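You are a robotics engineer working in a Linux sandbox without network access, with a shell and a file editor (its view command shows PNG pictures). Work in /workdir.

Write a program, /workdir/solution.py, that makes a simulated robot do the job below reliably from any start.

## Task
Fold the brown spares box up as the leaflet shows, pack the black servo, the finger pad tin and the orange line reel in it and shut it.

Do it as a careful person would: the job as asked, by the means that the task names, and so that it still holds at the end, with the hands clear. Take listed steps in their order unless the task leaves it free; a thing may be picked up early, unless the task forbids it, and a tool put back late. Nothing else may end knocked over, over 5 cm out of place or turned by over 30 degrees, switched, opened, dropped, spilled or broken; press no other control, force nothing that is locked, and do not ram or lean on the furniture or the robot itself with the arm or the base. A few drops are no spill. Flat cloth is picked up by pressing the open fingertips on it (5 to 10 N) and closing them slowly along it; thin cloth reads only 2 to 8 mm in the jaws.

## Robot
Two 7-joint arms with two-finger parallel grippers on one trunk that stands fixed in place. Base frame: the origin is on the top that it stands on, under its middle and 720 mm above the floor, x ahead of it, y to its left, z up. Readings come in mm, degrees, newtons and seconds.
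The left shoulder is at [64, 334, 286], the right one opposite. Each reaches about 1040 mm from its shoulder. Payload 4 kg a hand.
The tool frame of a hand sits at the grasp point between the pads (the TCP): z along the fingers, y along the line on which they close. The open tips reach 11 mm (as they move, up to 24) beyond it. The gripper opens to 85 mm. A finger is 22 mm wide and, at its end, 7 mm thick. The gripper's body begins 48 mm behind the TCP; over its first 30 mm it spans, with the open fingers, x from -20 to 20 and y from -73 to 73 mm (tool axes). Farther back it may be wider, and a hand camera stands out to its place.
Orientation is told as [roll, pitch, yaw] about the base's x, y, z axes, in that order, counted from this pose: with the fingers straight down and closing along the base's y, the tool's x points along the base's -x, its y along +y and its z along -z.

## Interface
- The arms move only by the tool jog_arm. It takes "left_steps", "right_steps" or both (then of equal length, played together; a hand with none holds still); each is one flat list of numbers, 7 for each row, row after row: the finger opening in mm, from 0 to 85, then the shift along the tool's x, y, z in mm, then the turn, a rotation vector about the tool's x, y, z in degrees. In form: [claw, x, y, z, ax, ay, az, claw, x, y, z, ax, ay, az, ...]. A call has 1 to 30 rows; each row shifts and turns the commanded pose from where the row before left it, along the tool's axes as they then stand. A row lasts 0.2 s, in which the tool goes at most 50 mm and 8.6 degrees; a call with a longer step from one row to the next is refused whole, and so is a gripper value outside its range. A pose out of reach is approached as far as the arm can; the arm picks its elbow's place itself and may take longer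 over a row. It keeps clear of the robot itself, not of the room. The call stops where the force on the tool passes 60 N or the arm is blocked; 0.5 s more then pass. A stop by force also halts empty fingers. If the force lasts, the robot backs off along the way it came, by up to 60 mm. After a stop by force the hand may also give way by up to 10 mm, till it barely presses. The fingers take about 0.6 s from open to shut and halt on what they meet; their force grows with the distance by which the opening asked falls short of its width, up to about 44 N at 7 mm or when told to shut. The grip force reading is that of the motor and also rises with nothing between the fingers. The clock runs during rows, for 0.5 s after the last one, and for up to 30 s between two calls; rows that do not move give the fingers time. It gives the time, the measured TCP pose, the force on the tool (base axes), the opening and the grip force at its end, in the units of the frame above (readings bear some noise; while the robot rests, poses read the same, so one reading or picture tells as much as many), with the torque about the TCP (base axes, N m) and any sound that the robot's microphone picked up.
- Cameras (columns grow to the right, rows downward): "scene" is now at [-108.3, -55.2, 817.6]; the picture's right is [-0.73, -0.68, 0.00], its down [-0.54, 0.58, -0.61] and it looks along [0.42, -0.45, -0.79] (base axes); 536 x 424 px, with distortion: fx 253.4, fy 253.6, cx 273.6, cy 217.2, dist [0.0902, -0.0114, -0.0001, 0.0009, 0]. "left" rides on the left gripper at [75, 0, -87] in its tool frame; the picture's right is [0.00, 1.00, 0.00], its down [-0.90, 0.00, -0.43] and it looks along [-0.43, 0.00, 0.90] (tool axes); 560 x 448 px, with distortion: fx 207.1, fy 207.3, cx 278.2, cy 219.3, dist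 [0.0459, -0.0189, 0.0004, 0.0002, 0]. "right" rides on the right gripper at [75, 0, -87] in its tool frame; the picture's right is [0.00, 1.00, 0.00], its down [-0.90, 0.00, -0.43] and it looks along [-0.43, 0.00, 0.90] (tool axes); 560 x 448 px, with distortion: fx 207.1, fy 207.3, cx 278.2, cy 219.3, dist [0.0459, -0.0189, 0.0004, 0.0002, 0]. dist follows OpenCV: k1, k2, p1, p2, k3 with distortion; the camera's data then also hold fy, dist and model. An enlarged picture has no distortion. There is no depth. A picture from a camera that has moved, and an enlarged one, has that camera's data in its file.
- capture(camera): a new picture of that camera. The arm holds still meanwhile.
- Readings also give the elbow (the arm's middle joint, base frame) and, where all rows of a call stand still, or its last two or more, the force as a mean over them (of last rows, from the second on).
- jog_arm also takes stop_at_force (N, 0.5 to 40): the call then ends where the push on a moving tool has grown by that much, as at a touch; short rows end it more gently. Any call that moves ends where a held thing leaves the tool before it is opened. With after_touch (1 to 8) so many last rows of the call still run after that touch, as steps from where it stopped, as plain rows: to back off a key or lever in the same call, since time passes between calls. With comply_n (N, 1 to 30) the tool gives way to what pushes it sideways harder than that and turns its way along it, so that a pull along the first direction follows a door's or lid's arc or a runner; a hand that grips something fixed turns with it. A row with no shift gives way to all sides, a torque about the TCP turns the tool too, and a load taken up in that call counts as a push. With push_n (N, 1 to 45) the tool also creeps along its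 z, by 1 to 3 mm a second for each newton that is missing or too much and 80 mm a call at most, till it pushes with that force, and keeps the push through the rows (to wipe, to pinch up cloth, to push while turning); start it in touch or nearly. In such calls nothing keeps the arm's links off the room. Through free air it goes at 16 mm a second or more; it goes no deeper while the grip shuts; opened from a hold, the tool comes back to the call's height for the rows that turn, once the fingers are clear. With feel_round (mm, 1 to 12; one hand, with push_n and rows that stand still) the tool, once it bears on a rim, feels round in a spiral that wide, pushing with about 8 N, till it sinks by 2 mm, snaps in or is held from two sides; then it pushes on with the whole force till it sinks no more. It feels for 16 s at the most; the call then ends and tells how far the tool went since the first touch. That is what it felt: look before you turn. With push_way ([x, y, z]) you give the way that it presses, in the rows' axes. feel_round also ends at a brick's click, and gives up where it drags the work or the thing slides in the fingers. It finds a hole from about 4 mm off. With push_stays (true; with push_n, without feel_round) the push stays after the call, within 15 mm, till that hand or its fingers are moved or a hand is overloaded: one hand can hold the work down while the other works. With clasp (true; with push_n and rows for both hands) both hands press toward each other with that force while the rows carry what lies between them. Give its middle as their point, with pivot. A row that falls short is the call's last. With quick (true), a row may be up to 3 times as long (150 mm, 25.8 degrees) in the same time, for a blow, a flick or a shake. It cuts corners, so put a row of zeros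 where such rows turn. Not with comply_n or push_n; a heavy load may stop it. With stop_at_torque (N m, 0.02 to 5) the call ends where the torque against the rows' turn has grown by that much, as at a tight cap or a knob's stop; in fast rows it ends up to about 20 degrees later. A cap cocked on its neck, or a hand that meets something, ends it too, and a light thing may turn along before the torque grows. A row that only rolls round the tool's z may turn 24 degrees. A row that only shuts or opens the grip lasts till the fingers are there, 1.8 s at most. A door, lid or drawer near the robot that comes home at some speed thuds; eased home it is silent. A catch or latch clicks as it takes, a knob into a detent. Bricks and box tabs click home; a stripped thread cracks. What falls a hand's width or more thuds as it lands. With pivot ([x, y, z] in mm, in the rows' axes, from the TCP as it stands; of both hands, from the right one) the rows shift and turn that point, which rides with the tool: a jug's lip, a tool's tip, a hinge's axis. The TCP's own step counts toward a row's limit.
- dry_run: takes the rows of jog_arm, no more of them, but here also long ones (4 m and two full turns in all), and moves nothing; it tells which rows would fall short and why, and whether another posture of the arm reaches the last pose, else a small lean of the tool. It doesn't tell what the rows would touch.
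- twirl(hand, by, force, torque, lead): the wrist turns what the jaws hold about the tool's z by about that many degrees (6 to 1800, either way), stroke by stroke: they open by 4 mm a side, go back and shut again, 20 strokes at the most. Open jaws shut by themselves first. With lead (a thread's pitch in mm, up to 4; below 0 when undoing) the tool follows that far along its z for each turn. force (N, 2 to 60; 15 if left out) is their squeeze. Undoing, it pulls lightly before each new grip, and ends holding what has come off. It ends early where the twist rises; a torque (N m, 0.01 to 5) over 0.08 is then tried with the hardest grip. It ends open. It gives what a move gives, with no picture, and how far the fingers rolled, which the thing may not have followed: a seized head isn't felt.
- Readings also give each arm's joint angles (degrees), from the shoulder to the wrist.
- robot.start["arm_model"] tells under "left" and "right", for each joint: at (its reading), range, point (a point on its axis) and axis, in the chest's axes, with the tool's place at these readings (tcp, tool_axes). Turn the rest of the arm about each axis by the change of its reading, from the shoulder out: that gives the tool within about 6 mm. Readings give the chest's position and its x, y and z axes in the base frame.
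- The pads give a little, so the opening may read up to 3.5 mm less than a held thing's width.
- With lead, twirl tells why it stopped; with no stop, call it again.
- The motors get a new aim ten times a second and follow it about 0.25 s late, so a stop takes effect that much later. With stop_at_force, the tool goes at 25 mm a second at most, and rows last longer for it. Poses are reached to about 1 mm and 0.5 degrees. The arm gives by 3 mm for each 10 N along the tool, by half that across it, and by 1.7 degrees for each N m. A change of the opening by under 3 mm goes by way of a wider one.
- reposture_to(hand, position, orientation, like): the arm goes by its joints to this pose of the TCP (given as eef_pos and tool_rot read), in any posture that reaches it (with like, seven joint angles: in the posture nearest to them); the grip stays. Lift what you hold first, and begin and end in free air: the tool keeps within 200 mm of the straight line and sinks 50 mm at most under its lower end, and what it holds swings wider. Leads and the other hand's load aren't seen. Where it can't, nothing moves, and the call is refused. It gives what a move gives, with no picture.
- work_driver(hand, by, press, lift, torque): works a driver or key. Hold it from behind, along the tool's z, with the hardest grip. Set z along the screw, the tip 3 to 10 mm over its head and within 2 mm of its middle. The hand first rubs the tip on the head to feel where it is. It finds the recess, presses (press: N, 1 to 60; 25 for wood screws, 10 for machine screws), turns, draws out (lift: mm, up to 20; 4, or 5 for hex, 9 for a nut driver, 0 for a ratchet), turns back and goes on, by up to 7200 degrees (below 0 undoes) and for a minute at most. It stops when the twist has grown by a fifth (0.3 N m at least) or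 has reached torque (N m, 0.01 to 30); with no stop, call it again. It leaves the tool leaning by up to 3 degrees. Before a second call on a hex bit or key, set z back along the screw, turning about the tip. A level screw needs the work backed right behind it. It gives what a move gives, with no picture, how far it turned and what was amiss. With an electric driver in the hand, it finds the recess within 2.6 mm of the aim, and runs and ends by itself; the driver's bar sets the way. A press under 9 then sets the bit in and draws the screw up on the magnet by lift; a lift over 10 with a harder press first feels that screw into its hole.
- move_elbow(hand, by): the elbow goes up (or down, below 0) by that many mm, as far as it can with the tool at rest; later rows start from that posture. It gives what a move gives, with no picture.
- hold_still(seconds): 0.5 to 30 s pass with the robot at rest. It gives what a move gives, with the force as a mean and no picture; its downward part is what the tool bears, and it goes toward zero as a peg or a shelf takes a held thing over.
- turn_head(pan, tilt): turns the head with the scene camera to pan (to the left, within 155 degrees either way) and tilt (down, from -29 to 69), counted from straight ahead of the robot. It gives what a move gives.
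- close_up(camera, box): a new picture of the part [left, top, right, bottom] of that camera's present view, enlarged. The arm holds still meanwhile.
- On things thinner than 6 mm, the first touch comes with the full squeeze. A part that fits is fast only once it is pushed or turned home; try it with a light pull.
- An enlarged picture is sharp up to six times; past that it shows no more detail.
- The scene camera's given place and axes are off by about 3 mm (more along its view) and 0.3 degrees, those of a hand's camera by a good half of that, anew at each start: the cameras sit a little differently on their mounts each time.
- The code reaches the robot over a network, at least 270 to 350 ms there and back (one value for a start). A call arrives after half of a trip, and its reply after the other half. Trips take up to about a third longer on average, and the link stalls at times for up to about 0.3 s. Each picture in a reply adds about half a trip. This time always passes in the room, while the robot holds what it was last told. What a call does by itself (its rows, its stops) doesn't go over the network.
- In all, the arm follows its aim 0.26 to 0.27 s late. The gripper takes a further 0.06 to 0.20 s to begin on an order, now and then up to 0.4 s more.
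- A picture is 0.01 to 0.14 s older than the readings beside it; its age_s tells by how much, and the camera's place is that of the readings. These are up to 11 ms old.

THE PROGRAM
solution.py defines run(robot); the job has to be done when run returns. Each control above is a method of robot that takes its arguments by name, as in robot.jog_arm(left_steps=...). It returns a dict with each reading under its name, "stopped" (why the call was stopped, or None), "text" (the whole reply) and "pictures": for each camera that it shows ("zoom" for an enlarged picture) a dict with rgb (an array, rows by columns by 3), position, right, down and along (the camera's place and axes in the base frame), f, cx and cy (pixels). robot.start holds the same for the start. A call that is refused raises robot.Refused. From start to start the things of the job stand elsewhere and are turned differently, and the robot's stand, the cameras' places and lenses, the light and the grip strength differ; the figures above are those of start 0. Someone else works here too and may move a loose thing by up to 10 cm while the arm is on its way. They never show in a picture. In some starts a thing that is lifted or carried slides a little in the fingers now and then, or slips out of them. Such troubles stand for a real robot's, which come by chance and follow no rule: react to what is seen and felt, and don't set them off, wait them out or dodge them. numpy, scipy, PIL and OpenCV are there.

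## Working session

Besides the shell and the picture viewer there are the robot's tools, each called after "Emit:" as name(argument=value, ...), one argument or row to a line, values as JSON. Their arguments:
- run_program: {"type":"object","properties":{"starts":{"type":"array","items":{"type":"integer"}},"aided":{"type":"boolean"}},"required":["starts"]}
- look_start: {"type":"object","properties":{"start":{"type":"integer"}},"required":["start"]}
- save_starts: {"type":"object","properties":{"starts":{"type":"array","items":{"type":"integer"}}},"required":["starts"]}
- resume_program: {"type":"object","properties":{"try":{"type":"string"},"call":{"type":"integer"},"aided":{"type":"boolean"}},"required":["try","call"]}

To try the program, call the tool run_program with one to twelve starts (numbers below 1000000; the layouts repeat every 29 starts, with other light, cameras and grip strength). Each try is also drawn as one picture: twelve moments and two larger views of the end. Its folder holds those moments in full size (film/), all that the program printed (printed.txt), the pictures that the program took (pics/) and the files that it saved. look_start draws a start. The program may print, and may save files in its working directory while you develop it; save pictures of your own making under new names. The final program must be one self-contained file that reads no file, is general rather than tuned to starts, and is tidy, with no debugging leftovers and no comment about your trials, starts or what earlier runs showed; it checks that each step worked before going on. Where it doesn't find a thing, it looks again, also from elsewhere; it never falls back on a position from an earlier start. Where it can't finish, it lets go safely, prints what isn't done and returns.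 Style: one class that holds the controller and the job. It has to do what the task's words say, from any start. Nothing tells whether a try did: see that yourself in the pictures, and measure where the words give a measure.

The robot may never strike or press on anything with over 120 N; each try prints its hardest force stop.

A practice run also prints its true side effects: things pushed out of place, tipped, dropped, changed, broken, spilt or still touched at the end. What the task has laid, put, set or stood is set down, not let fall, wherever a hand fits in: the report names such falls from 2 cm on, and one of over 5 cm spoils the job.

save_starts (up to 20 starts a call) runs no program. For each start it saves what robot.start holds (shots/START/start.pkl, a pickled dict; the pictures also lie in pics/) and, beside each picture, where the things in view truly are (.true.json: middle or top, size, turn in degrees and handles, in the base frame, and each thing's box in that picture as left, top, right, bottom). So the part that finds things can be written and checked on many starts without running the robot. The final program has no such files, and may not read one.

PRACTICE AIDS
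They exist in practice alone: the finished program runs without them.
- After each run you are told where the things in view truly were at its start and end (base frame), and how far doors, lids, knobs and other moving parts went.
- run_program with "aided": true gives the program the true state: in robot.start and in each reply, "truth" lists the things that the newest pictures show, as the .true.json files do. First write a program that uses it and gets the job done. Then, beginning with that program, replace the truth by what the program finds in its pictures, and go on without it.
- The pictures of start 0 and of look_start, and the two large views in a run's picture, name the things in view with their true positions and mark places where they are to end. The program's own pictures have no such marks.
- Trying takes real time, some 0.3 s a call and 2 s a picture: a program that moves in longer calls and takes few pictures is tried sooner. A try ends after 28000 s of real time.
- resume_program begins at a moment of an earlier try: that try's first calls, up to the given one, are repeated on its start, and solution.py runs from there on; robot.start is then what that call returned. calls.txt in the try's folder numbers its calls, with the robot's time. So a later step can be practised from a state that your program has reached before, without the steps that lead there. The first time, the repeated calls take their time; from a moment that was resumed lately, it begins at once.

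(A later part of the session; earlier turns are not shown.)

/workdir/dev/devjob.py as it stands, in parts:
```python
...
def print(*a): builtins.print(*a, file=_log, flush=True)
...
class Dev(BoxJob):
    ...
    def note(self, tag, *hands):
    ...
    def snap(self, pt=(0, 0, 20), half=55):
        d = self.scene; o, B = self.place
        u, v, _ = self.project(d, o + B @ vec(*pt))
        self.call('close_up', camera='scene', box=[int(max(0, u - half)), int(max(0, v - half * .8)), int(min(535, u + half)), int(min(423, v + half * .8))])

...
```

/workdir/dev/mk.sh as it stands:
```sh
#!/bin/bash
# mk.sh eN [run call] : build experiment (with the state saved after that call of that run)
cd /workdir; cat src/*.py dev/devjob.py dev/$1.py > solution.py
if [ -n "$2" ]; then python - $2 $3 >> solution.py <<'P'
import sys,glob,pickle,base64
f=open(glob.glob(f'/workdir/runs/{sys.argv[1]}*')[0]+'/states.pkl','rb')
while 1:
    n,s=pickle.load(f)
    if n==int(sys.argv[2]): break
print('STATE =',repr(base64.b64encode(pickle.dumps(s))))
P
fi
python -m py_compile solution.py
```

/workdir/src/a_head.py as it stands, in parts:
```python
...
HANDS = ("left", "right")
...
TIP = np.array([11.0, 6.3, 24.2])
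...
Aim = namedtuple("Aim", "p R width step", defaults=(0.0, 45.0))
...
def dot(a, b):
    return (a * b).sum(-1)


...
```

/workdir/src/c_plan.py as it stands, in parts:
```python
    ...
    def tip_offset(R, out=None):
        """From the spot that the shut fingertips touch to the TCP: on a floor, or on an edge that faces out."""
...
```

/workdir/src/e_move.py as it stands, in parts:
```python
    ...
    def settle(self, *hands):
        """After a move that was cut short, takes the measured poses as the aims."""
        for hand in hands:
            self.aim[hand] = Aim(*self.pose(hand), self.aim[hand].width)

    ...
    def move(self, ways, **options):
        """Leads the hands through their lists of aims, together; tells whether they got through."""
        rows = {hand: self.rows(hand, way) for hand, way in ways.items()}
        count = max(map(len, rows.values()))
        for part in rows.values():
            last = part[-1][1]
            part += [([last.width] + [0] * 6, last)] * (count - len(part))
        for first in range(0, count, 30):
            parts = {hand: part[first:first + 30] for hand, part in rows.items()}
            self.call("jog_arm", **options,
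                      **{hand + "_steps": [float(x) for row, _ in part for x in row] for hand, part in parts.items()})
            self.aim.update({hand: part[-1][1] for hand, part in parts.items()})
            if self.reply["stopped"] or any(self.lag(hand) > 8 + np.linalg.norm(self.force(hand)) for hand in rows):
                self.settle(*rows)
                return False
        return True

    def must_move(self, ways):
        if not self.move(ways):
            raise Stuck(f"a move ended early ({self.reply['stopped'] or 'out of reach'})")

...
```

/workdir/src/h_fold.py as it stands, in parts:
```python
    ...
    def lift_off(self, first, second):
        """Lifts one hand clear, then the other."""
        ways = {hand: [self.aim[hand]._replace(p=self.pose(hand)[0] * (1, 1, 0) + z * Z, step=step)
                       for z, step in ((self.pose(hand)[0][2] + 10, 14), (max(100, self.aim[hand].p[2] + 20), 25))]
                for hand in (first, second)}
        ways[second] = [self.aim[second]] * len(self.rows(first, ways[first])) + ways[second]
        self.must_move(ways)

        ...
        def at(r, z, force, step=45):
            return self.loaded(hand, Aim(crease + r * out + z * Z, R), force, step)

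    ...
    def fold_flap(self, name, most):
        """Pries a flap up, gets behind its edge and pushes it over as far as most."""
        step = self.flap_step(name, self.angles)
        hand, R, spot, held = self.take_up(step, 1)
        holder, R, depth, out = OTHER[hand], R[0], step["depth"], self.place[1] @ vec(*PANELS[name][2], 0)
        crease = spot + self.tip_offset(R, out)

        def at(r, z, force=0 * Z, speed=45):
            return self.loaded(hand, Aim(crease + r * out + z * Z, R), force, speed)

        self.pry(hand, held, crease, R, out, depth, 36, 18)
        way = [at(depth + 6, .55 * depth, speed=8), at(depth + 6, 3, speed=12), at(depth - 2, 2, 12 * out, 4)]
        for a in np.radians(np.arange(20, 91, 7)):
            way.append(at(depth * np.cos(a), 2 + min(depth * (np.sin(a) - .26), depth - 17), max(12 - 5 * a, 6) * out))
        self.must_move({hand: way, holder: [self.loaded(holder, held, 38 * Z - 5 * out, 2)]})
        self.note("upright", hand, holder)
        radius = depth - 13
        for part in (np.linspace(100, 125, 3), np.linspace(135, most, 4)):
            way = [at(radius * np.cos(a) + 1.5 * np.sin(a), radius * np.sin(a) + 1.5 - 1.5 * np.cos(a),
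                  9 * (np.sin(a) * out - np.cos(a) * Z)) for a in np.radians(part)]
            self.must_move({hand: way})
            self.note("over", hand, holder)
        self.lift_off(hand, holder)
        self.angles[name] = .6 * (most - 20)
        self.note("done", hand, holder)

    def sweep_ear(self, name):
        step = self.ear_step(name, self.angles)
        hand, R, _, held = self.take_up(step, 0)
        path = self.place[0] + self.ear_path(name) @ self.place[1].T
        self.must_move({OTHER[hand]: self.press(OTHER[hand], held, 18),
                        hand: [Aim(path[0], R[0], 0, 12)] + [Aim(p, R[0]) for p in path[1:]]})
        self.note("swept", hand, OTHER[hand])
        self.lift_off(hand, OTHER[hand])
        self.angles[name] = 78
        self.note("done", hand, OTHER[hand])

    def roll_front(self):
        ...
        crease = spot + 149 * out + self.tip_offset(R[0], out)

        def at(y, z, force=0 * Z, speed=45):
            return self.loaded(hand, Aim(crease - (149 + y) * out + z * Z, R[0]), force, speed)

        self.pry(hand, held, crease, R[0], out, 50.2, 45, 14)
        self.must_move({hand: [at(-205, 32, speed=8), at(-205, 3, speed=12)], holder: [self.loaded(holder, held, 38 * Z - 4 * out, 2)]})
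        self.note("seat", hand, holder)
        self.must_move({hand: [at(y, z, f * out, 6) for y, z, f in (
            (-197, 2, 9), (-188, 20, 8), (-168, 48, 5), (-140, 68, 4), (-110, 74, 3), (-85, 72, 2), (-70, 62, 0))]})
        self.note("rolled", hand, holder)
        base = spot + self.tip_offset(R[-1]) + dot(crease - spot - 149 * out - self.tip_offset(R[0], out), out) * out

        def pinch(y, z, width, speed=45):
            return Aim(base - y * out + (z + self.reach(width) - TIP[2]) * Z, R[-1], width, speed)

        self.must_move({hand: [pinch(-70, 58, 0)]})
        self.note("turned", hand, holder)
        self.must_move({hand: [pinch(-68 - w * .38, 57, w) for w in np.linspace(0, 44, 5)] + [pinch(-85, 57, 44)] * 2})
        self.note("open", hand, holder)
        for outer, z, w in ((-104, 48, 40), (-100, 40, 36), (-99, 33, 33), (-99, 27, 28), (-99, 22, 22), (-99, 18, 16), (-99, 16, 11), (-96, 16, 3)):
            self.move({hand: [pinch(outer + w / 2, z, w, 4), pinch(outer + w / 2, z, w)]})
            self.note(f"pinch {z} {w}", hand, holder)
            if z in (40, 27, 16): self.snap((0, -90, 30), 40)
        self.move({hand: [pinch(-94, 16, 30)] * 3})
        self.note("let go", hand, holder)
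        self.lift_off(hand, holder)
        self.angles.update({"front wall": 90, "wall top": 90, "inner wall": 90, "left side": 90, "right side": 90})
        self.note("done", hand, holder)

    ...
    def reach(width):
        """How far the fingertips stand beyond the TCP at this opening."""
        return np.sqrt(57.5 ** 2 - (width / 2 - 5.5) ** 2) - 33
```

View /tmp/a.png

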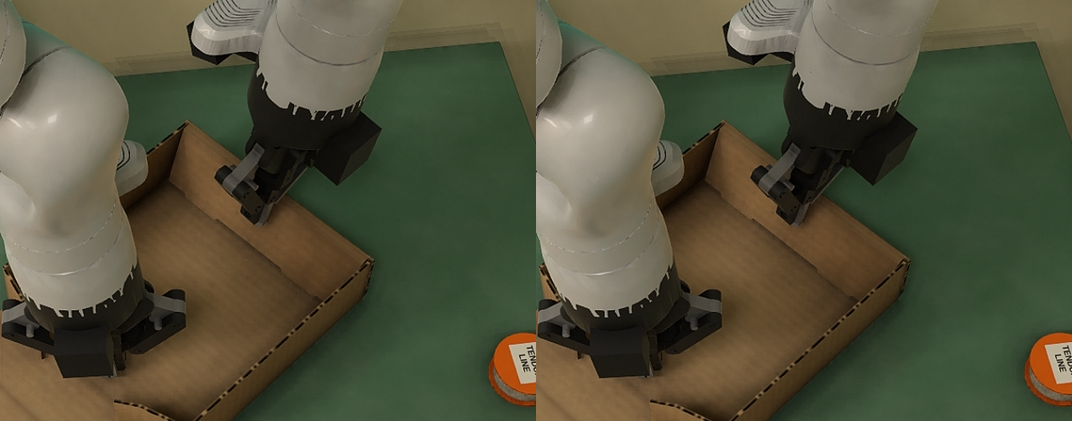

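```bash
cd /workdir; python - <<'P'
import re
s=open('src/h_fold.py').read()
s=s.replace("hand: [Aim(path[0], R[0], 0, 12)] + [Aim(p, R[0]) for p in path[1:]]})","hand: [Aim(path[0], R[0], 0, 12)] + [Aim(p, R[0]) for p in (*path[1:], *path[-3:-9:-2])]})")
a=s.index("        self.must_move({hand: [at(y, z, f * out, 6)")
b=s.index("        self.lift_off(hand, holder)\n        self.angles.update")
s=s[:a]+'''        self.must_move({hand: [at(y, z, f * out, 6) for y, z, f in (
            (-197, 2, 9), (-188, 20, 8), (-168, 48, 5), (-140, 66, 4), (-110, 72, 3), (-88, 68, 2))]})
        self.note("rolled", hand, holder)
        base = spot + self.tip_offset(R[-1]) + dot(crease - spot - 149 * out - self.tip_offset(R[0], out), out) * out

        def pinch(y, z, width, speed=45):
            return Aim(base - y * out + (z + self.reach(width) - TIP[2]) * Z, R[-1], width, speed)

        self.must_move({hand: [pinch(-82, 64, 0)]})
        self.note("turned", hand, holder)
        self.must_move({hand: [pinch(-82 - w * .28, 63, w) for w in np.linspace(0, 42, 5)] + [pinch(-94, 63, 42)]})
        self.note("open", hand, holder)
        for outer, z, w in ((-115, 52, 42), (-114, 44, 42), (-109, 38, 42), (-103, 30, 42), (-100, 20, 42), (-100, 8, 42), (-100, 8, 30), (-100, 8, 20), (-99, 8, 12), (-95, 8, 3)):
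            self.move({hand: [pinch(outer + w / 2, z, w, 4), pinch(outer + w / 2, z, w)]})
            self.note(f"pinch {z} {w}", hand, holder)
            if z in (44, 30): self.snap((0, -90, 30), 40)
        self.move({hand: [self.aim[hand]._replace(width=26)]})
        self.note("let go", hand, holder)
'''+s[b:]
open('src/h_fold.py','w').write(s)
s=open('src/e_move.py').read()
s=s.replace("                self.settle(*rows)\n","                self.settle(*(HANDS if self.reply[\"stopped\"] else rows))\n")
open('src/e_move.py','w').write(s)
P
cat > dev/e9.py <<'P'
def run(robot):
    j = Dev(robot); j.nh = 1
    try:
        for n in ('right front ear', 'left front ear', 'right back ear', 'left back ear'):
            j.sweep_ear(n)
        j.snap()
        j.roll_front(); j.snap()
    except Exception:
        print(traceback.format_exc())
P
dev/mk.sh e9 022 93; python dev/fake.py 17 | cut -c1-150 | tail -12; grep -n "^9[0-9] \|^1[0-4][0-9] " runs/022*/log.txt | cut -c1-250 | tail -32
```

```text
122 94 pinch 44 42: r tip[ -0.2 -84.1  45.4] e[0 0 0] F[0 0 0] w42.0/0.1 | LS73 LBE-4 | box [109. 402.] -21.0 
124 95 pinch 38 42: r tip[ -0.2 -79.1  39.4] e[0 0 0] F[0 0 0] w42.0/0.1 | LS73 LBE-4 | box [109. 402.] -21.0 
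125 97 pinch 30 42: r tip[ -0.2 -73.1  31.4] e[0 0 0] F[0 0 0] w42.0/0.1 | LS73 LBE-4 | box [109. 402.] -21.0 
127 98 pinch 20 42: r tip[ -0.2 -70.1  21.4] e[0 0 0] F[0 0 0] w42.0/0.1 | LS73 LBE-4 | box [109. 402.] -21.0 
128 100 pinch 8 42: r tip[ -0.2 -70.1   9.4] e[0 0 0] F[0 0 0] w42.0/0.1 | LS73 LBE-4 | box [109. 402.] -21.0 
129 102 pinch 8 30: r tip[ -0.1 -76.    9.4] e[0 0 0] F[0 0 0] w30.0/0.1 | LS73 LBE-4 | box [109. 402.] -21.0 
130 103 pinch 8 20: r tip[  0.  -81.    9.5] e[0 0 0] F[0 0 0] w20.0/0.1 | LS73 LBE-4 | box [109. 402.] -21.0 
131 105 pinch 8 12: r tip[  0.  -84.    9.5] e[0 0 0] F[0 0 0] w12.0/0.1 | LS73 LBE-4 | box [109. 402.] -21.0 
132 106 pinch 8 3: r tip[  0.  -84.5   9.5] e[0 0 0] F[0 0 0] w3.0/0.1 | LS73 LBE-4 | box [109. 402.] -21.0 
133 107 let go: r tip[ -0.  -84.5   9.8] e[0 0 0] F[0 0 0] w26.0/0.1 | LS73 LBE-4 | box [109. 402.] -21.0 
134 110 done: r tip[ -0.  -84.5  76.2] e[0 0 0] F[0 0 0] w26.0/0.1 | LS73 LBE-4 | box [109. 402.] -21.0 
 5.946094989776611
17:90 200 over: l tip[-79.5  60.9  31. ] e[-4  0  2] F[-4 -3  2] r tip[62.6 58.8  3.3] e[ 9 -2 19] F[ 0 -1 36] | LS125 RBE-5 RS75 RFE-5 | box [3. 1.] 0.0 
18:91 202 over: l tip[-71.   61.2  24.1] e[-5  0  7] F[-6  3 13] r tip[62.6 58.8  3.2] e[ 9 -2 19] F[ 1 -1 36] | LS142 LBE-13 RBE-5 RS75 LFE-13 RFE-5 | box [3. 1.] 0.0 
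19:92 204 done: l tip[-72.1  61.6  75.9] e[-1  0  0] F[1 0 0] r tip[61.2 58.2 74.2] e[-1 -1 -3] F[0 0 1] | LS73 LBE-4 RBE-5 RS75 LFE-4 RFE-5 | box [1. 0.] 0.0 
20:93 box 204.3 [368.7 -28.   38. ] expected [367.7 -29.   38. ]
22:98 218 swept: l tip[ 71.9 -73.   32.1] e[-1  1 -1] F[-1 -1  0] r tip[-46.2  68.2   5.3] e[ 1 -1  6] F[-2  2 18] | LS73 LBE-4 RBE-5 RS70 LFE-4 RFE146 | box [0. 0.] 0.0 
23:99 220 done: l tip[ 70.5 -72.6  79. ] e[-1  0  2] F[-1  1  0] r tip[-47.   70.2  77. ] e[-1  2  0] F[0 0 0] | LS73 LBE-4 RBE-5 RS66 LFE-4 RFE75 | box [-1. -0.] 0.0 
25:102 234 swept: r tip[-68.9 -69.6  30.2] e[-1 -1 -2] F[ 1 -1  1] l tip[ 0.4 73.4  2.8] e[1 0 9] F[-1  3 16] | LS70 LBE-4 RBE-5 RS66 LFE144 RFE75 | box [-1. -1.] 0.0 
26:103 236 done: r tip[-69.9 -71.   74.7] e[-1 -1 -1] F[ 0  0 -1] l tip[ 0.1 76.1 77.4] e[0 3 2] F[0 0 2] | LS65 LBE-4 RBE-5 RS66 LFE74 RFE75 | box [-1. -1.] 0.0 
28:106 248 swept: l tip[73.3 75.6 33.5] e[0 2 0] F[0 1 1] r tip[ -1.8 -72.5   5.5] e[ 1 -4  8] F[-3 -2 22] | LS65 LBE-4 RBE145 RS70 LFE74 RFE75 | box [-1. -1.] 0.0 
29:107 250 done: l tip[71.5 76.5 76.2] e[-2  1 -1] F[0 0 0] r tip[ -3.5 -72.   77. ] e[-2  0  0] F[ 1  0 -1] | LS65 LBE-4 RBE74 RS66 LFE74 RFE75 | box [-1. -0.] 0.0 
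32:111 267 swept: l tip[-68.4  67.8  31. ] e[-1 -1 -1] F[0 2 1] r tip[ 43.  -36.1   4.8] e[ 1 -2  9] F[-5  0 21] | LS70 LBE144 RBE74 RS66 LFE74 RFE75 | box [-1. -0.] 0.0 
33:112 269 done: l tip[-71.3  67.5  73.6] e[-3  0 -2] F[1 1 0] r tip[ 42.  -36.   74.2] e[-1  0 -2] F[0 0 0] | LS65 LBE74 RBE74 RS66 LFE74 RFE75 | box [-1. -0.] 0.0 
34:114 box 269.1 [367.7 -29.   38. ] expected [368.7 -28.   38. ]
37:118 282 down: r tip[  -0.7 -222.     0.2] e[ 0 -3  2] F[-1  0  6] l tip[-0.2 77.5  2.9] e[ 0 -6 20] F[ 1  0 33] | LS65 LBE74 RBE74 RS66 LFE74 RFE75 | box [0. 0.] 0.0 
38:119 285 push: r tip[  -0.3 -210.3    0. ] e[ -1 -10   3] F[ -1 -10   6] l tip[-0.1 77.4  2.9] e[ 0 -1 17] F[ 1  8 33] | LS65 LBE74 RBE74 RS66 LFE74 RFE75 | box [0. 0.] 0.0 
39:120 289 pried: r tip[  -0.2 -197.2   34.7] e[  0 -12   4] F[  1 -13   7] l tip[-0.1 77.5  2.9] e[ 0 -1 17] F[ 2  9 34] | LS65 LBE74 RBE74 RS66 LFE74 WT19 RFE75 IW24 | box [0. 0.] 0.0 
40:121 291 seat: r tip[   0.3 -216.6    1.1] e[ 0 -1 -2] F[0 0 0] l tip[-0.2 77.5  2.9] e[ 0 -4 18] F[ 2  4 35] | LS65 LBE74 RBE74 RS66 LFE74 WT5 RFE75 IW8 | box [0. 0.] 0.0 
41:122 292 roll -197 2: r tip[  -0.4 -208.6    2.2] e[-1 -7  1] F[ 2 -9  1] l tip[-0.2 77.4  2.9] e[ 0 -4 18] F[ 1  5 34] | LS65 LBE74 RBE74 RS66 LFE74 WT6 RFE75 IW9 | box [0. 0.] 0.0 
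42:123 294 roll -188 20: r tip[  -0.5 -200.    21.6] e[-1 -7  2] F[ 2 -8  2] l tip[-0.2 77.5  2.9] e[ 0 -4 18] F[ 1  4 34] | LS65 LBE74 RBE74 RS66 LFE74 WT16 RFE75 IW21 | box [0. 0.] 0.0 
43:124 296 roll -168 48: r tip[  -0.3 -180.6   46.3] e[ 0 -5 -1] F[ 0 -5  2] l tip[-0.3 77.6  2.9] e[ 0 -4 18] F[ 2  4 34] | LS65 LBE74 RBE74 RS66 FW11 LFE74 WT28 RFE75 IW27 | box [0. 0.] 0.0 
44:125 298 roll -140 68: r tip[  -0.7 -152.3   66.9] e[-1 -4 -1] F[ 0 -4  1] l tip[-0.3 77.5  2.9] e[ 0 -4 18] F[ 2  5 34] | LS65 LBE74 RBE74 RS66 FW28 LFE74 WT40 RFE75 IW26 | box [0. 0.] 0.0 
45:126 300 roll -110 74: r tip[   0.  -120.7   73.2] e[ 0 -3 -1] F[ 1 -2  2] l tip[-0.3 77.5  2.9] e[ 0 -4 18] F[ 2  4 34] | LS65 LBE74 RBE74 RS66 FW46 LFE74 WT55 RFE75 IW25 | box [0. 0.] 0.0 
46:127 302 roll -85 72: r tip[  0.2 -92.6  71.7] e[ 0 -2  0] F[ 0 -2  3] l tip[-0.3 77.5  2.9] e[ 0 -4 18] F[ 2  4 33] | LS66 LBE74 RBE74 RS66 FW67 LFE90 WT58 RFE89 IW24 | box [0. 0.] 0.0 
47:128 303 roll -66 62: r tip[  0.  -74.2  64.8] e[ 0 -1  3] F[0 1 9] l tip[-0.3 77.5  2.9] e[ 0 -4 18] F[ 2  4 34] | LS69 LBE74 RBE74 RS70 FW83 LFE115 WT58 RFE114 IW24 | box [0. 0.] 0.0 
48:129 305 roll -60 54: r tip[  0.3 -67.2  59.4] e[0 1 5] F[-1  5 15] l tip[-0.3 77.5  2.9] e[ 0 -4 18] F[ 1  4 33] | LS74 LBE74 RBE74 RS74 FW90 LFE128 WT58 RFE127 IW25 | box [0. 0.] 0.0 
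49:131 308 turned: r tip[  2.8 -69.4  59.4] e[3 0 3] F[1 2 9] l tip[-0.3 77.3  2.9] e[ 0 -4 18] F[ 1  4 34] | LS74 LBE74 RBE74 RS75 FW89 LFE128 WT59 RFE126 IW25 | box [0. 0.] 0.0 
50:132 310 open: r tip[  1.7 -92.7  53.7] e[2 1 2] F[1 1 7] w60.9/2.4 l tip[-0.4 77.2  2.9] e[ 0 -4 18] F[ 1  5 33] | LS77 LBE74 RBE74 RS78 FW94 LFE128 WT57 RFE126 IW21 | box [0. 0.] 0.0 
51:134 313 pinch 42 60: r tip[  2.4 -93.5  38.9] e[2 0 1] F[3 0 4] w63.3/1.8 l tip[-0.4 77.2  2.9] e[ 0 -4 18] F[ 1  3 33] | LS83 LBE74 RBE74 RS83 FW71 LFE104 WT75 RFE100 IW26 | box [0. 0.] 0.0 
52:135 315 pinch 30 60: r tip[  1.  -94.4  26.1] e[ 1 -1  0] F[2 1 6] w65.0/1.8 l tip[-0.4 77.2  2.9] e[ 0 -4 18] F[ 1  3 34] | LS82 LBE74 RBE74 RS84 FW64 LFE96 WT77 RFE92 IW26 | box [0. 0.] 0.0 
```

Emit:
resume_program(
  try="022_start17",
  call=93,
  aided=true,
)

```text
start 17: the program ran to its end; ended at 336 s after 42 calls; force stops 0; side effects: kit box is still touched; kit box inner is still touched; picture: runs/024_start17/film.png
truly, at the start (base frame, mm): brown spares box middle [259.0, 289.0, 2.0], turned 17.0 degrees; black servo middle [91.0, -174.0, 10.0], turned -64.0 degrees; brown spares box inside top [258.0, 291.0, 3.0], turned 17.0 degrees; finger pad tin middle [96.0, 142.0, 10.0], turned 12.0 degrees; orange line reel middle [238.0, -94.0, 10.0], turned 108.0 degrees; leaflet middle [530.0, 357.0, 133.0], turned -88.0 degrees; brown spares box right lid wing middle [288.0, 551.0, 2.0], turned to 0.0 degrees (shut 90.0, open 0.0); brown spares box inner wall middle [311.0, 121.0, 2.0], turned to 0.0 degrees (shut 90.0, open 0.0); brown spares box right back ear middle [333.0, 439.0, 2.0], turned to 0.0 degrees (shut 90.0, open 0.0); brown spares box wall top middle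 [303.0, 147.0, 2.0], turned to -0.0 degrees (shut 90.0, open 0.0); brown spares box front wall middle [295.0, 173.0, 2.0], turned to -0.0 degrees (shut 90.0, open 0.0); brown spares box right front ear middle [406.0, 207.0, 2.0], turned to -0.0 degrees (shut 90.0, open 0.0); brown spares box left front ear middle [185.0, 138.0, 2.0], turned to -0.0 degrees (shut 90.0, open 0.0); brown spares box right side middle [370.0, 324.0, 2.0], turned to 0.0 degrees (shut 90.0, open 0.0); brown spares box lid middle [188.0, 516.0, 2.0], turned to 0.0 degrees (shut 90.0, open 0.0); brown spares box back wall middle [223.0, 405.0, 2.0], turned to -0.0 degrees (shut 90.0, open 0.0)
truly, at the end (base frame, mm): brown spares box middle [420.0, -96.0, 2.0], turned 38.0 degrees; black servo middle [91.0, -174.0, 10.0], turned -64.0 degrees; brown spares box inside top [419.0, -94.0, 3.0], turned 38.0 degrees; finger pad tin middle [177.0, -212.0, 10.0], turned 78.0 degrees; orange line reel middle [329.0, -330.0, 10.0], turned -180.0 degrees; brown spares box inner wall middle [475.0, -166.0, 68.0], turned to 10.8 degrees (shut 90.0, open 0.0); brown spares box back wall middle [346.0, 0.0, 2.0], turned to 0.6 degrees (shut 90.0, open 0.0); brown spares box wall top middle [489.0, -183.0, 50.0], turned to 60.7 degrees (shut 90.0, open 0.0); brown spares box front wall middle [485.0, -178.0, 25.0], turned to 70.5 degrees (shut 90.0, open 0.0); brown spares box right back ear middle [414.0, 31.0, 32.0], turned to 68.0 degrees (shut 90.0, open 0.0); brown spares box left back ear middle [298.0, -60.0, 32.0], turned to 68.6 degrees (shut 90.0, open 0.0); brown spares box right front ear middle [535.0, -129.0, 33.0], turned to 83.5 degrees (shut 90.0, open 0.0); brown spares box left front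 ear middle [424.0, -216.0, 33.0], turned to 83.2 degrees (shut 90.0, open 0.0); brown spares box right side middle [497.0, -36.0, 25.0], turned to 75.4 degrees (shut 90.0, open 0.0); brown spares box left side middle [343.0, -157.0, 25.0], turned to 73.0 degrees (shut 90.0, open 0.0); brown spares box lid middle [274.0, 91.0, 2.0], turned to -0.8 degrees (shut 90.0, open 0.0)
truly, parts that move: brown spares box right lid wing turns from 90 (shut) to 0 (open) degrees: 0 at the start, 0 to 1 on the way, 0.9 at the end; brown spares box inner wall turns from 90 (shut) to 0 (open) degrees: 0 at the start, 0 to 22.4 on the way, 10.8 at the end; brown spares box right back ear turns from 90 (shut) to 0 (open) degrees: 0 at the start, -14.2 to 68.2 on the way, 68 at the end; brown spares box wall top turns from 90 (shut) to 0 (open) degrees: -0 at the start, -0 to 87.7 on the way, 60.7 at the end; brown spares box front wall turns from 90 (shut) to 0 (open) degrees: -0 at the start, -0.1 to 89.2 on the way, 70.5 at the end; brown spares box right front ear turns from 90 (shut) to 0 (open) degrees: -0 at the start, -0 to 122.6 on the way, 83.5 at the end; brown spares box left front ear turns from 90 (shut) to 0 (open) degrees: -0 at the start, -11.6 to 124.7 on the way, 83.2 at the end; brown spares box right side turns from 90 (shut) to 0 (open) degrees: 0 at the start, -0.1 to 142.2 on the way, 75.4 at the end
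```

```bash
cd /workdir; cat $(ls -d runs/*|tail -1)/log.txt | cut -c1-230
```

```text
  plan 10 left push x [-1.  -0.  -0.2] z [ 0.2 -0.2 -0.9] [ 143.1 -116.8  101. ] hold [-45.  70.   3.] x [ 0.7 -0.7  0.3] z [ 0.2 -0.2 -1. ]
97 218 swept: l tip[  76.8 -126.    32.2] e[-2  3 -1] F[ 0 -1  0] | LS73 LBE-2 RBE-5 RS69 LFE-4 RFE-5 | box [0. 0.] 0.0 
98 221 done: l tip[  75.3 -125.1   79.4] e[-2  1  2] F[0 0 0] | LS73 LBE-2 RBE-5 RS69 LFE-4 RFE-5 | box [-1. -1.] 0.0 
  plan 34 right push x [-0. -1.  0.] z [ 0.  0. -1.] [-143.1 -116.8  101. ] hold [ 0. 70.  3.] x [ 0.7 -0.7 -0. ] z [-0.  0. -1.]
101 235 swept: r tip[ -73.1 -123.6   30.9] e[ 0  0 -1] F[0 0 0] | LS70 LBE-2 RBE-5 RS69 LFE-4 RFE-5 | box [-1. -1.] 0.0 
102 238 done: r tip[ -73.6 -124.1   74.9] e[-1  0 -1] F[0 0 0] | LS70 LBE-2 RBE-5 RS69 LFE-4 RFE-5 | box [-1. -1.] 0.0 
  plan 24 left push x [-1.   0.  -0.2] z [ 0.2  0.2 -0.9] [143.1 116.8 101. ] hold [  0. -70.   3.] x [-0.7 -0.7 -0.3] z [ 0.2  0.2 -1. ]
105 251 swept: l tip[ 80.3 129.6  32.9] e[2 0 0] F[ 0  0 -1] | LS70 LBE-2 RBE68 RS70 LFE-4 RFE-5 | box [-1. -1.] 0.0 
106 254 done: l tip[ 79.1 130.3  75.7] e[-1  1 -1] F[0 1 0] | LS70 LBE-2 RBE68 RS70 LFE-4 RFE-5 | box [-1. -0.] 0.0 
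  plan 33 left push x [-0. -1.  0.] z [ 0.  0. -1.] [-143.1  116.8  101. ] hold [ 45. -35.   3.] x [-0.   1.   0.3] z [ 0.   0.3 -1. ]
elbow right 53 -33.8 -15.1
110 272 swept: l tip[-73.2 124.6  31.6] e[0 1 0] F[-1 -1  0] | LS70 LBE69 RBE68 RS70 LFE-4 RFE-5 | box [-1.  1.] 0.1 
111 274 done: l tip[-76.1 125.3  73.9] e[-3  1 -2] F[-1  0 -1] | LS70 LBE69 RBE68 RS70 LFE-4 RFE-5 | box [-1. -0.] -0.0 
  plan 29 right push x [ 0. -1. -0.] z [ 0.1  0.  -1. ] [  -2.9 -222.4   26. ] hold [ 0. 75.  3.] x [ 0.7 -0.7  0.1] z [ 0.  -0.1 -1. ]
115 286 down: r tip[  -0.2 -221.8   -0. ] e[ 0 -3  1] F[-2  1  6] | LS70 LBE69 RBE68 RS70 LFE69 RFE69 | box [-1. -0.] -0.0 
116 289 push: r tip[   0.3 -210.2   -0. ] e[  0 -10   3] F[ -1 -10   7] | LS70 LBE69 RBE68 RS70 LFE69 RFE69 | box [-1. -0.] -0.0 
117 293 pried: r tip[   0.2 -197.5   34.5] e[  1 -13   4] F[ -1 -14   7] | LS70 LBE69 RBE68 RS70 LFE69 WT21 RFE69 IW22 | box [-1. -0.] -0.0 
118 295 seat: r tip[   0.4 -216.6    0.8] e[ 0 -1 -2] F[ 0  0 -1] | LS70 LBE69 RBE68 RS70 LFE69 WT6 RFE69 IW7 | box [-1. -0.] -0.0 
119 301 rolled: r tip[  -0.2 -100.5   69.5] e[ 0 -3  2] F[-1 -3  5] | LS70 LBE69 RBE68 RS70 FW58 LFE82 WT67 RFE81 IW21 | box [-1. -0.] -0.0 
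120 304 turned: r tip[  2.6 -83.8  67.2] e[ 2 -2  2] F[2 0 6] | LS70 LBE69 RBE68 RS70 FW67 LFE96 WT67 RFE96 IW20 | box [-1. -0.] -0.0 
121 306 open: r tip[  0.6 -95.3  66.3] e[ 1 -2  2] F[1 0 5] w43.1/0.6 | LS71 LBE69 RBE68 RS72 FW77 LFE106 WT65 RFE106 IW18 | box [-1. -0.] -0.0 
122 308 pinch 52 42: r tip[  0.7 -91.4  61.3] e[1 2 8] F[-3  5 18] w44.1/5.2 | LS75 LBE69 RBE68 RS75 FW80 LFE114 WT66 RFE114 IW21 | box [-1. -0.] -0.0 
123 310 pinch 44 42: r tip[  0.8 -88.5  56.4] e[ 1  4 11] F[-4  8 24] w44.5/8.1 | LS81 LBE69 RBE68 RS81 FW83 LFE124 WT71 RFE122 IW22 | box [-1. -0.] -0.0 
125 312 pinch 38 42: r tip[  1.  -86.3  48.6] e[1 1 9] F[-3  5 20] w44.5/5.6 | LS92 LBE69 RBE68 RS92 FW81 LFE125 WT83 RFE122 IW22 | box [-1. -0.] -0.0 
126 313 pinch 30 42: r tip[  1.2 -83.4  46.8] e[ 1 -2 15] F[-9  5 34] w47.1/19.1 | LS92 LBE69 RBE68 RS92 FW81 LFE124 WT83 RFE122 IW22 | box [-1. -0.] -0.0 
128 316 pinch 20 42: r tip[  3.6 -82.3  25.9] e[ 4 -4  4] F[ 3 -1  7] w47.1/2.2 | LS91 LBE69 RBE68 RS90 FW88 LFE120 WT83 RFE114 IW15 | box [-1. -1.] 0.1 
129 318 pinch 8 42: r tip[  3.  -82.8  14.3] e[ 3 -4  4] F[ 2 -4  9] w48.4/4.0 | LS89 LBE69 RBE68 RS89 FW89 LFE114 WT80 RFE108 IW16 | box [-1. -0.] -0.0 
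130 320 pinch 8 30: r tip[  3.  -85.   14.2] e[3 0 2] F[4 1 5] w48.1/14.2 | LS89 LBE69 RBE68 RS89 FW86 LFE110 WT80 RFE104 IW19 | box [-1. -0.] -0.0 
131 321 pinch 8 20: r tip[  2.6 -88.6  14. ] e[3 1 2] F[5 2 4] w48.1/13.8 | LS89 LBE69 RBE68 RS89 FW82 LFE104 WT82 RFE98 IW22 | box [-1. -0.] -0.0 
132 322 pinch 8 12: r tip[  2.4 -91.9  13.2] e[3 1 1] F[3 2 5] w47.9/13.7 | LS90 LBE69 RBE68 RS90 FW78 LFE98 WT85 RFE93 IW22 | box [-1. -0.] -0.0 
133 328 pinch 8 3: r tip[  2.  -93.7  13. ] e[ 2 -1  1] F[3 1 4] w47.9/14.3 | LS90 LBE69 RBE68 RS90 FW76 LFE89 WT87 RFE89 IW22 | box [-1. -0.] -0.0 
134 334 let go: r tip[  1.9 -93.4  13.2] e[2 0 1] F[2 1 1] w47.4/11.3 | LS90 LBE69 RBE68 RS90 FW77 LFE89 WT88 RFE89 IW22 | box [-1. -2.] -0.0 
STOP jog_arm stopped in row 6 (right hand): the held thing left the tool; the commanded pose is now the
Traceback (most recent call last):
  File "solution.py", line 996, in run
    j.roll_front(); j.snap()
    ~~~~~~~~~~~~^^
  File "solution.py", line 891, in roll_front
    self.lift_off(hand, holder)
    ~~~~~~~~~~~~~^^^^^^^^^^^^^^
  File "solution.py", line 798, in lift_off
    self.must_move(ways)
    ~~~~~~~~~~~~~~^^^^^^
  File "solution.py", line 453, in must_move
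    raise Stuck(f"a move ended early ({self.reply['stopped'] or 'out of reach'})")
<run_path>.Stuck: a move ended early (stopped in row 6 (right hand): the held thing left the tool; the commanded pose is now the measured one)
```

```bash
cd /workdir; ls runs/024_start17/pics runs/024_start17/film; cat dev/sheet.py; python - <<'P'
from PIL import Image
import glob
fs=sorted(glob.glob('runs/024_start17/pics/*zoom.png'))[-2:]
ims=[Image.open(f) for f in fs]
W=sum(i.size[0] for i in ims); H=max(i.size[1] for i in ims)
o=Image.new('RGB',(W,H)); x=0
for i in ims: o.paste(i,(x,0)); x+=i.size[0]
o.save('/tmp/a.png')
P
```

```text
runs/024_start17/film:
00_147s.png
01_156s.png
02_173s.png
03_183s.png
04_197s.png
05_218s.png
06_231s.png
07_259s.png
08_275s.png
09_293s.png
10_328s.png
11_336s.png

runs/024_start17/pics:
123_scene.json
123_scene.png
147_zoom.json
147_zoom.png
161_zoom.json
161_zoom.png
164_zoom.json
164_zoom.png
import cv2,glob,numpy as np,sys
run=sorted(glob.glob('runs/*'))[-1] if len(sys.argv)<2 or sys.argv[1]=='-' else glob.glob(f'runs/{sys.argv[1]}*')[0]
f=[x for x in sorted(glob.glob(run+'/pics/*.png')) if '/000_' not in x]
if len(sys.argv)>2: f=eval('f['+sys.argv[2]+']')
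n=int(sys.argv[3]) if len(sys.argv)>3 else (3 if len(f)<=9 else 4)
w,h=(536,424) if n<=3 else (1800//n,int(1800//n*.79))
ims=[]
for x in f:
    im=cv2.resize(cv2.imread(x),(w,h),interpolation=cv2.INTER_AREA); cv2.putText(im,x.split('/')[-1][:-4],(4,16),0,.5,(0,255,255)); ims.append(im)
while len(ims)%n: ims.append(np.zeros_like(ims[0]))
cv2.imwrite('/tmp/a.png',np.vstack([np.hstack(ims[i:i+n]) for i in range(0,len(ims),n)])); print(run,len(f))
```

View /tmp/a.png

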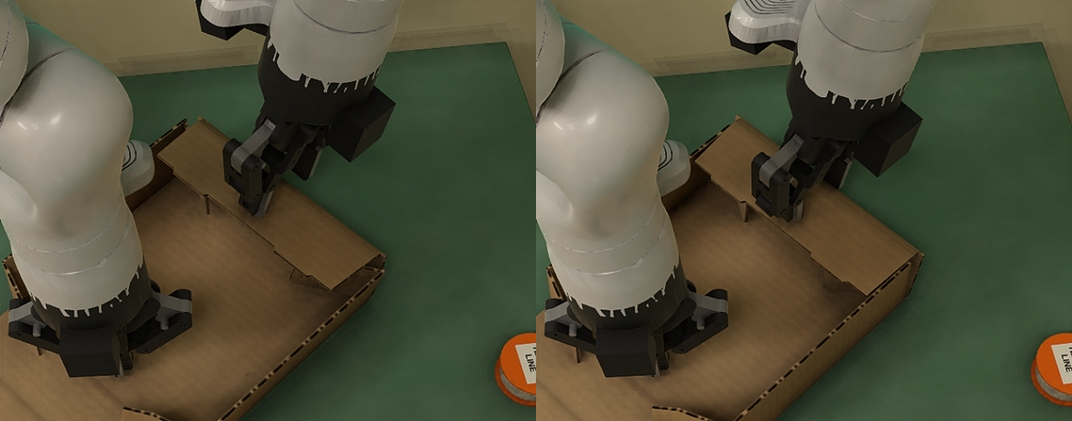

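View /workdir/runs/024_start17/film.png

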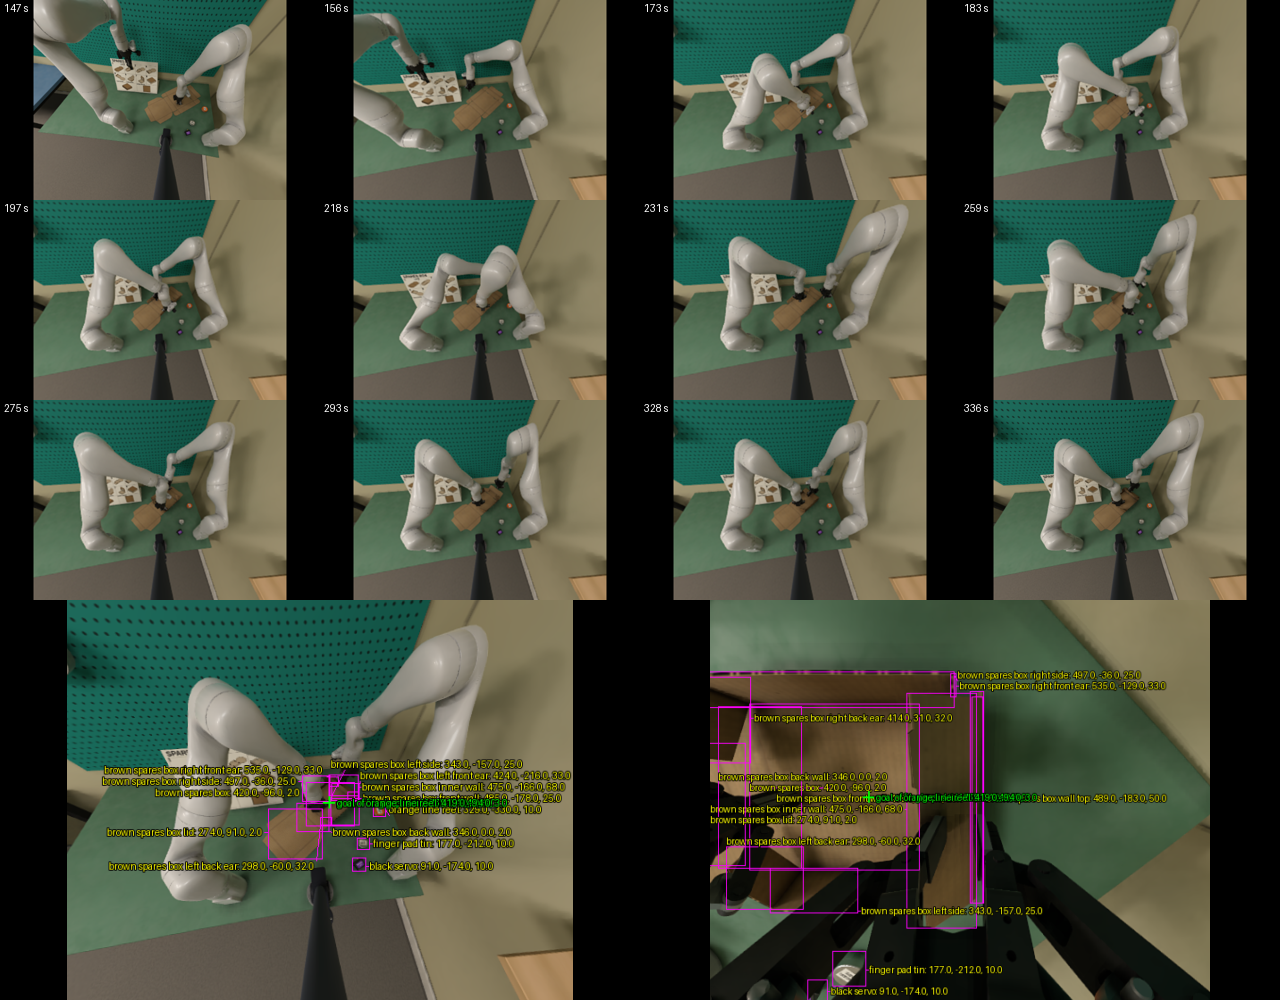

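```bash
cd /workdir; python - <<'P'
s=open('src/h_fold.py').read()
a=s.index("        self.must_move({hand: [pinch(-82, 64, 0)]})")
b=s.index("        self.lift_off(hand, holder)\n        self.angles.update")
s=s[:a]+'''        self.must_move({hand: [pinch(-78, 63, 0)]})
        self.note("turned", hand, holder)
        self.must_move({hand: [pinch(-78 - w * .4, 62, w) for w in np.linspace(0, 30, 4)] + [pinch(-90, 62, 30)]})
        self.note("open", hand, holder)
        for outer, z, w in ((-105, 44, 30), (-105, 54, 30), (-105, 40, 30), (-105, 51, 30), (-105, 38, 30), (-105, 49, 30), (-105, 36, 30), (-104, 46, 30), (-103, 30, 30),
                            (-101, 20, 34), (-100, 7, 34), (-100, 7, 22), (-99, 7, 12), (-95, 7, 3)):
            self.move({hand: [pinch(outer + w / 2, z, w, 6), pinch(outer + w / 2, z, w)]})
            self.note(f"pinch {z} {w}", hand, holder)
        self.snap((0, -90, 30), 40)
        self.move({hand: [self.aim[hand]._replace(width=26)]})
        self.note("let go", hand, holder)
'''+s[b:]
open('src/h_fold.py','w').write(s)
P
cat > dev/e9.py <<'P'
def run(robot):
    j = Dev(robot); j.nh = 1
    try:
        j.roll_front(); j.snap()
    except Exception:
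        print(traceback.format_exc())
P
dev/mk.sh e9 022 114; python dev/fake.py 17 | cut -c1-100 | tail -3
```

```text
139 53 let go: r tip[ -0.  -84.5   8.8] e[0 0 0] F[0 0 0] w26.0/0.1 | LS65 LBE74 | box [110. 403.] -
140 56 done: r tip[ -0.  -84.5  76.2] e[0 0 0] F[0 0 0] w26.0/0.1 | LS65 LBE74 | box [110. 403.] -21
 1.5072078704833984
```

Emit:
resume_program(
  try="022_start17",
  call=114,
  aided=true,
)

```text
start 17: the program ran to its end; ended at 336 s after 27 calls; force stops 0; side effects: kit box is still touched; kit box roll is still touched; kit box inner is still touched; picture: runs/025_start17/film.png
truly, at the start (base frame, mm): brown spares box middle [259.0, 289.0, 2.0], turned 17.0 degrees; black servo middle [91.0, -174.0, 10.0], turned -64.0 degrees; brown spares box inside top [258.0, 291.0, 3.0], turned 17.0 degrees; finger pad tin middle [96.0, 142.0, 10.0], turned 12.0 degrees; orange line reel middle [238.0, -94.0, 10.0], turned 108.0 degrees; leaflet middle [530.0, 357.0, 133.0], turned -88.0 degrees; brown spares box right lid wing middle [288.0, 551.0, 2.0], turned to 0.0 degrees (shut 90.0, open 0.0); brown spares box inner wall middle [311.0, 121.0, 2.0], turned to 0.0 degrees (shut 90.0, open 0.0); brown spares box right back ear middle [333.0, 439.0, 2.0], turned to 0.0 degrees (shut 90.0, open 0.0); brown spares box wall top middle [303.0, 147.0, 2.0], turned to -0.0 degrees (shut 90.0, open 0.0); brown spares box front wall middle [295.0, 173.0, 2.0], turned to -0.0 degrees (shut 90.0, open 0.0); brown spares box right front ear middle [406.0, 207.0, 2.0], turned to -0.0 degrees (shut 90.0, open 0.0); brown spares box left front ear middle [185.0, 138.0, 2.0], turned to -0.0 degrees (shut 90.0, open 0.0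); brown spares box right side middle [370.0, 324.0, 2.0], turned to 0.0 degrees (shut 90.0, open 0.0); brown spares box lid middle [188.0, 516.0, 2.0], turned to 0.0 degrees (shut 90.0, open 0.0); brown spares box back wall middle [223.0, 405.0, 2.0], turned to -0.0 degrees (shut 90.0, open 0.0)
truly, at the end (base frame, mm): brown spares box middle [417.0, -92.0, 2.0], turned 38.0 degrees; black servo middle [91.0, -174.0, 10.0], turned -64.0 degrees; brown spares box inside top [416.0, -90.0, 3.0], turned 38.0 degrees; finger pad tin middle [177.0, -212.0, 10.0], turned 78.0 degrees; orange line reel middle [329.0, -330.0, 10.0], turned -180.0 degrees; brown spares box wall top middle [483.0, -175.0, 51.0], turned to 67.8 degrees (shut 90.0, open 0.0); brown spares box inner wall middle [468.0, -156.0, 64.0], turned to 10.4 degrees (shut 90.0, open 0.0); brown spares box front wall middle [481.0, -172.0, 25.0], turned to 75.8 degrees (shut 90.0, open 0.0); brown spares box back wall middle [342.0, 3.0, 2.0], turned to 0.0 degrees (shut 90.0, open 0.0); brown spares box left back ear middle [300.0, -56.0, 31.0], turned to 73.5 degrees (shut 90.0, open 0.0); brown spares box right back ear middle [410.0, 31.0, 30.0], turned to 73.5 degrees (shut 90.0, open 0.0); brown spares box right front ear middle [528.0, -124.0, 31.0], turned to 88.7 degrees (shut 90.0, open 0.0); brown spares box left front ear middle [422.0, -207.0, 31.0], turned to 89.8 degrees (shut 90.0, open 0.0); brown spares box left side middle [342.0, -151.0, 26.0], turned to 78.6 degrees (shut 90.0, open 0.0); brown spares box right side middle [493.0, -32.0, 26.0], turned to 79.4 degrees (shut 90.0, open 0.0); brown spares box lid middle [270.0, 94.0, 2.0], turned to -0.1 degrees (shut 90.0, open 0.0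)
truly, parts that move: brown spares box right lid wing turns from 90 (shut) to 0 (open) degrees: 0 at the start, 0 to 0 on the way, 0 at the end; brown spares box inner wall turns from 90 (shut) to 0 (open) degrees: 0 at the start, 0 to 25.2 on the way, 10.4 at the end; brown spares box right back ear turns from 90 (shut) to 0 (open) degrees: 0 at the start, 0 to 73.7 on the way, 73.5 at the end; brown spares box wall top turns from 90 (shut) to 0 (open) degrees: -0 at the start, -0 to 90.3 on the way, 67.8 at the end; brown spares box front wall turns from 90 (shut) to 0 (open) degrees: -0 at the start, -0.1 to 86.8 on the way, 75.8 at the end; brown spares box right front ear turns from 90 (shut) to 0 (open) degrees: -0 at the start, -0 to 122.8 on the way, 88.7 at the end; brown spares box left front ear turns from 90 (shut) to 0 (open) degrees: -0 at the start, -0 to 124.8 on the way, 89.8 at the end; brown spares box right side turns from 90 (shut) to 0 (open) degrees: 0 at the start, 0 to 90.7 on the way, 79.4 at the end
```

```bash
cd /workdir; cat $(ls -d runs/*|tail -1)/log.txt | cut -c1-200 | sed 's/ [LR]BE[0-9]*//g' | tail -n +7
```

```text
122 296 rolled: r tip[   0.4 -100.6   69.1] e[ 0 -3  1] F[-2 -3  3] | LS66 RS67 FW58 LFE86 WT64 RFE85 IW25 | box [0. 0.] 0.0 
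123 299 turned: r tip[  2.5 -80.1  66.4] e[ 2 -2  2] F[ 2 -1  6] | LS67 RS68 FW71 LFE105 WT64 RFE104 IW24 | box [0. 0.] 0.0 
124 301 open: r tip[  1.1 -91.3  65.4] e[ 1 -1  2] F[1 0 6] w30.6/0.7 | LS69 RS70 FW75 LFE109 WT64 RFE108 IW22 | box [0. 0.] 0.0 
125 302 pinch 44 30: r tip[  1.4 -86.3  57.4] e[ 1  3 12] F[-4  9 27] w31.9/7.0 | LS78 RS78 FW80 LFE125 WT70 RFE123 IW25 | box [ 1. -1.] 0.0 
126 304 pinch 54 30: r tip[  1.4 -90.9  58.6] e[ 1 -1  3] F[-1  2  9] w30.5/1.5 | LS78 RS78 FW74 LFE118 WT73 RFE116 IW25 | box [ 1. -1.] 0.0 
127 306 pinch 40 30: r tip[  1.5 -93.8  51.4] e[ 1 -4 10] F[-4 -1 21] w31.4/4.9 | LS90 RS90 FW70 LFE118 WT88 RFE113 IW23 | box [ 1. -1.] 0.0 
STOP jog_arm stopped in row 3 (right hand): the held thing left the tool; the commanded pose is now the
128 307 pinch 51 30: r tip[  1.3 -93.2  54. ] e[0 0 0] F[-1  0  4] w29.9/0.1 | LS87 RS88 FW69 LFE110 WT86 RFE106 IW21 | box [ 1. -1.] 0.0 
129 309 pinch 38 30: r tip[  1.1 -92.5  51.5] e[ 1 -2 12] F[-6  0 27] w31.8/5.0 | LS90 RS90 FW69 LFE109 WT89 RFE104 IW21 | box [ 1. -1.] 0.0 
130 310 pinch 49 30: r tip[  1.2 -92.7  51.8] e[ 1 -3  1] F[-1 -2  7] w30.5/1.1 | LS90 RS90 FW69 LFE105 WT89 RFE100 IW21 | box [ 1. -1.] 0.0 
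131 312 pinch 36 30: r tip[  1.1 -91.8  51.5] e[ 1 -2 14] F[-4 -1 28] w31.7/5.6 | LS90 RS90 FW69 LFE105 WT90 RFE100 IW21 | box [ 1. -1.] 0.0 
132 313 pinch 46 30: r tip[  1.1 -91.9  52. ] e[ 1 -3  4] F[ 0 -4 10] w31.1/3.0 | LS90 RS90 FW69 LFE105 WT90 RFE100 IW21 | box [ 1. -1.] 0.0 
133 315 pinch 30 30: r tip[  1.3 -91.2  51.4] e[ 1 -3 20] F[-8 -4 39] w32.7/10.3 | LS90 RS90 FW69 LFE105 WT90 RFE100 IW20 | box [ 1. -1.] 0.0 
134 317 pinch 20 34: r tip[  4.5 -84.8  32.7] e[ 5 -1  6] F[ 4 -3 14] w63.6/9.6 | LS91 RS91 FW87 LFE118 WT89 RFE111 IW9 | box [1. 1.] 0.0 
135 319 pinch 7 34: r tip[  1.5 -84.2  20.8] e[ 3 -1  2] F[3 0 9] w80.1/1.5 | LS91 RS90 FW86 LFE116 WT86 RFE109 IW14 | box [0. 0.] 0.0 
136 320 pinch 7 22: r tip[  1.1 -89.3  21.8] e[2 0 2] F[2 0 9] w80.4/1.9 | LS89 RS89 FW80 LFE106 WT87 RFE100 IW16 | box [0. 0.] 0.0 
137 322 pinch 7 12: r tip[  1.1 -92.8  22.6] e[2 0 3] F[ 1 -1  9] w80.4/2.2 | LS89 RS89 FW76 LFE101 WT88 RFE95 IW16 | box [0. 0.] 0.0 
138 328 pinch 7 3: r tip[  1.1 -93.7  22.1] e[2 0 2] F[ 0 -1  9] w80.4/2.6 | LS89 RS89 FW75 LFE100 WT88 RFE94 IW17 | box [0. 0.] 0.0 
140 334 let go: r tip[  0.9 -94.2  25.1] e[ 2 -1  6] F[-4 -2  9] w78.6/3.4 | LS89 RS89 FW74 LFE99 WT89 RFE93 IW17 | box [0. 0.] 0.0 
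STOP jog_arm stopped in row 5 (right hand): the held thing left the tool; the commanded pose is now the
Traceback (most recent call last):
  File "solution.py", line 994, in run
    j.roll_front(); j.snap()
    ~~~~~~~~~~~~^^
  File "solution.py", line 892, in roll_front
    self.lift_off(hand, holder)
    ~~~~~~~~~~~~~^^^^^^^^^^^^^^
  File "solution.py", line 798, in lift_off
    self.must_move(ways)
    ~~~~~~~~~~~~~~^^^^^^
  File "solution.py", line 453, in must_move
    raise Stuck(f"a move ended early ({self.reply['stopped'] or 'out of reach'})")
<run_path>.Stuck: a move ended early (stopped in row 5 (right hand): the held thing left the tool; the commanded pose is now the measured one)
```

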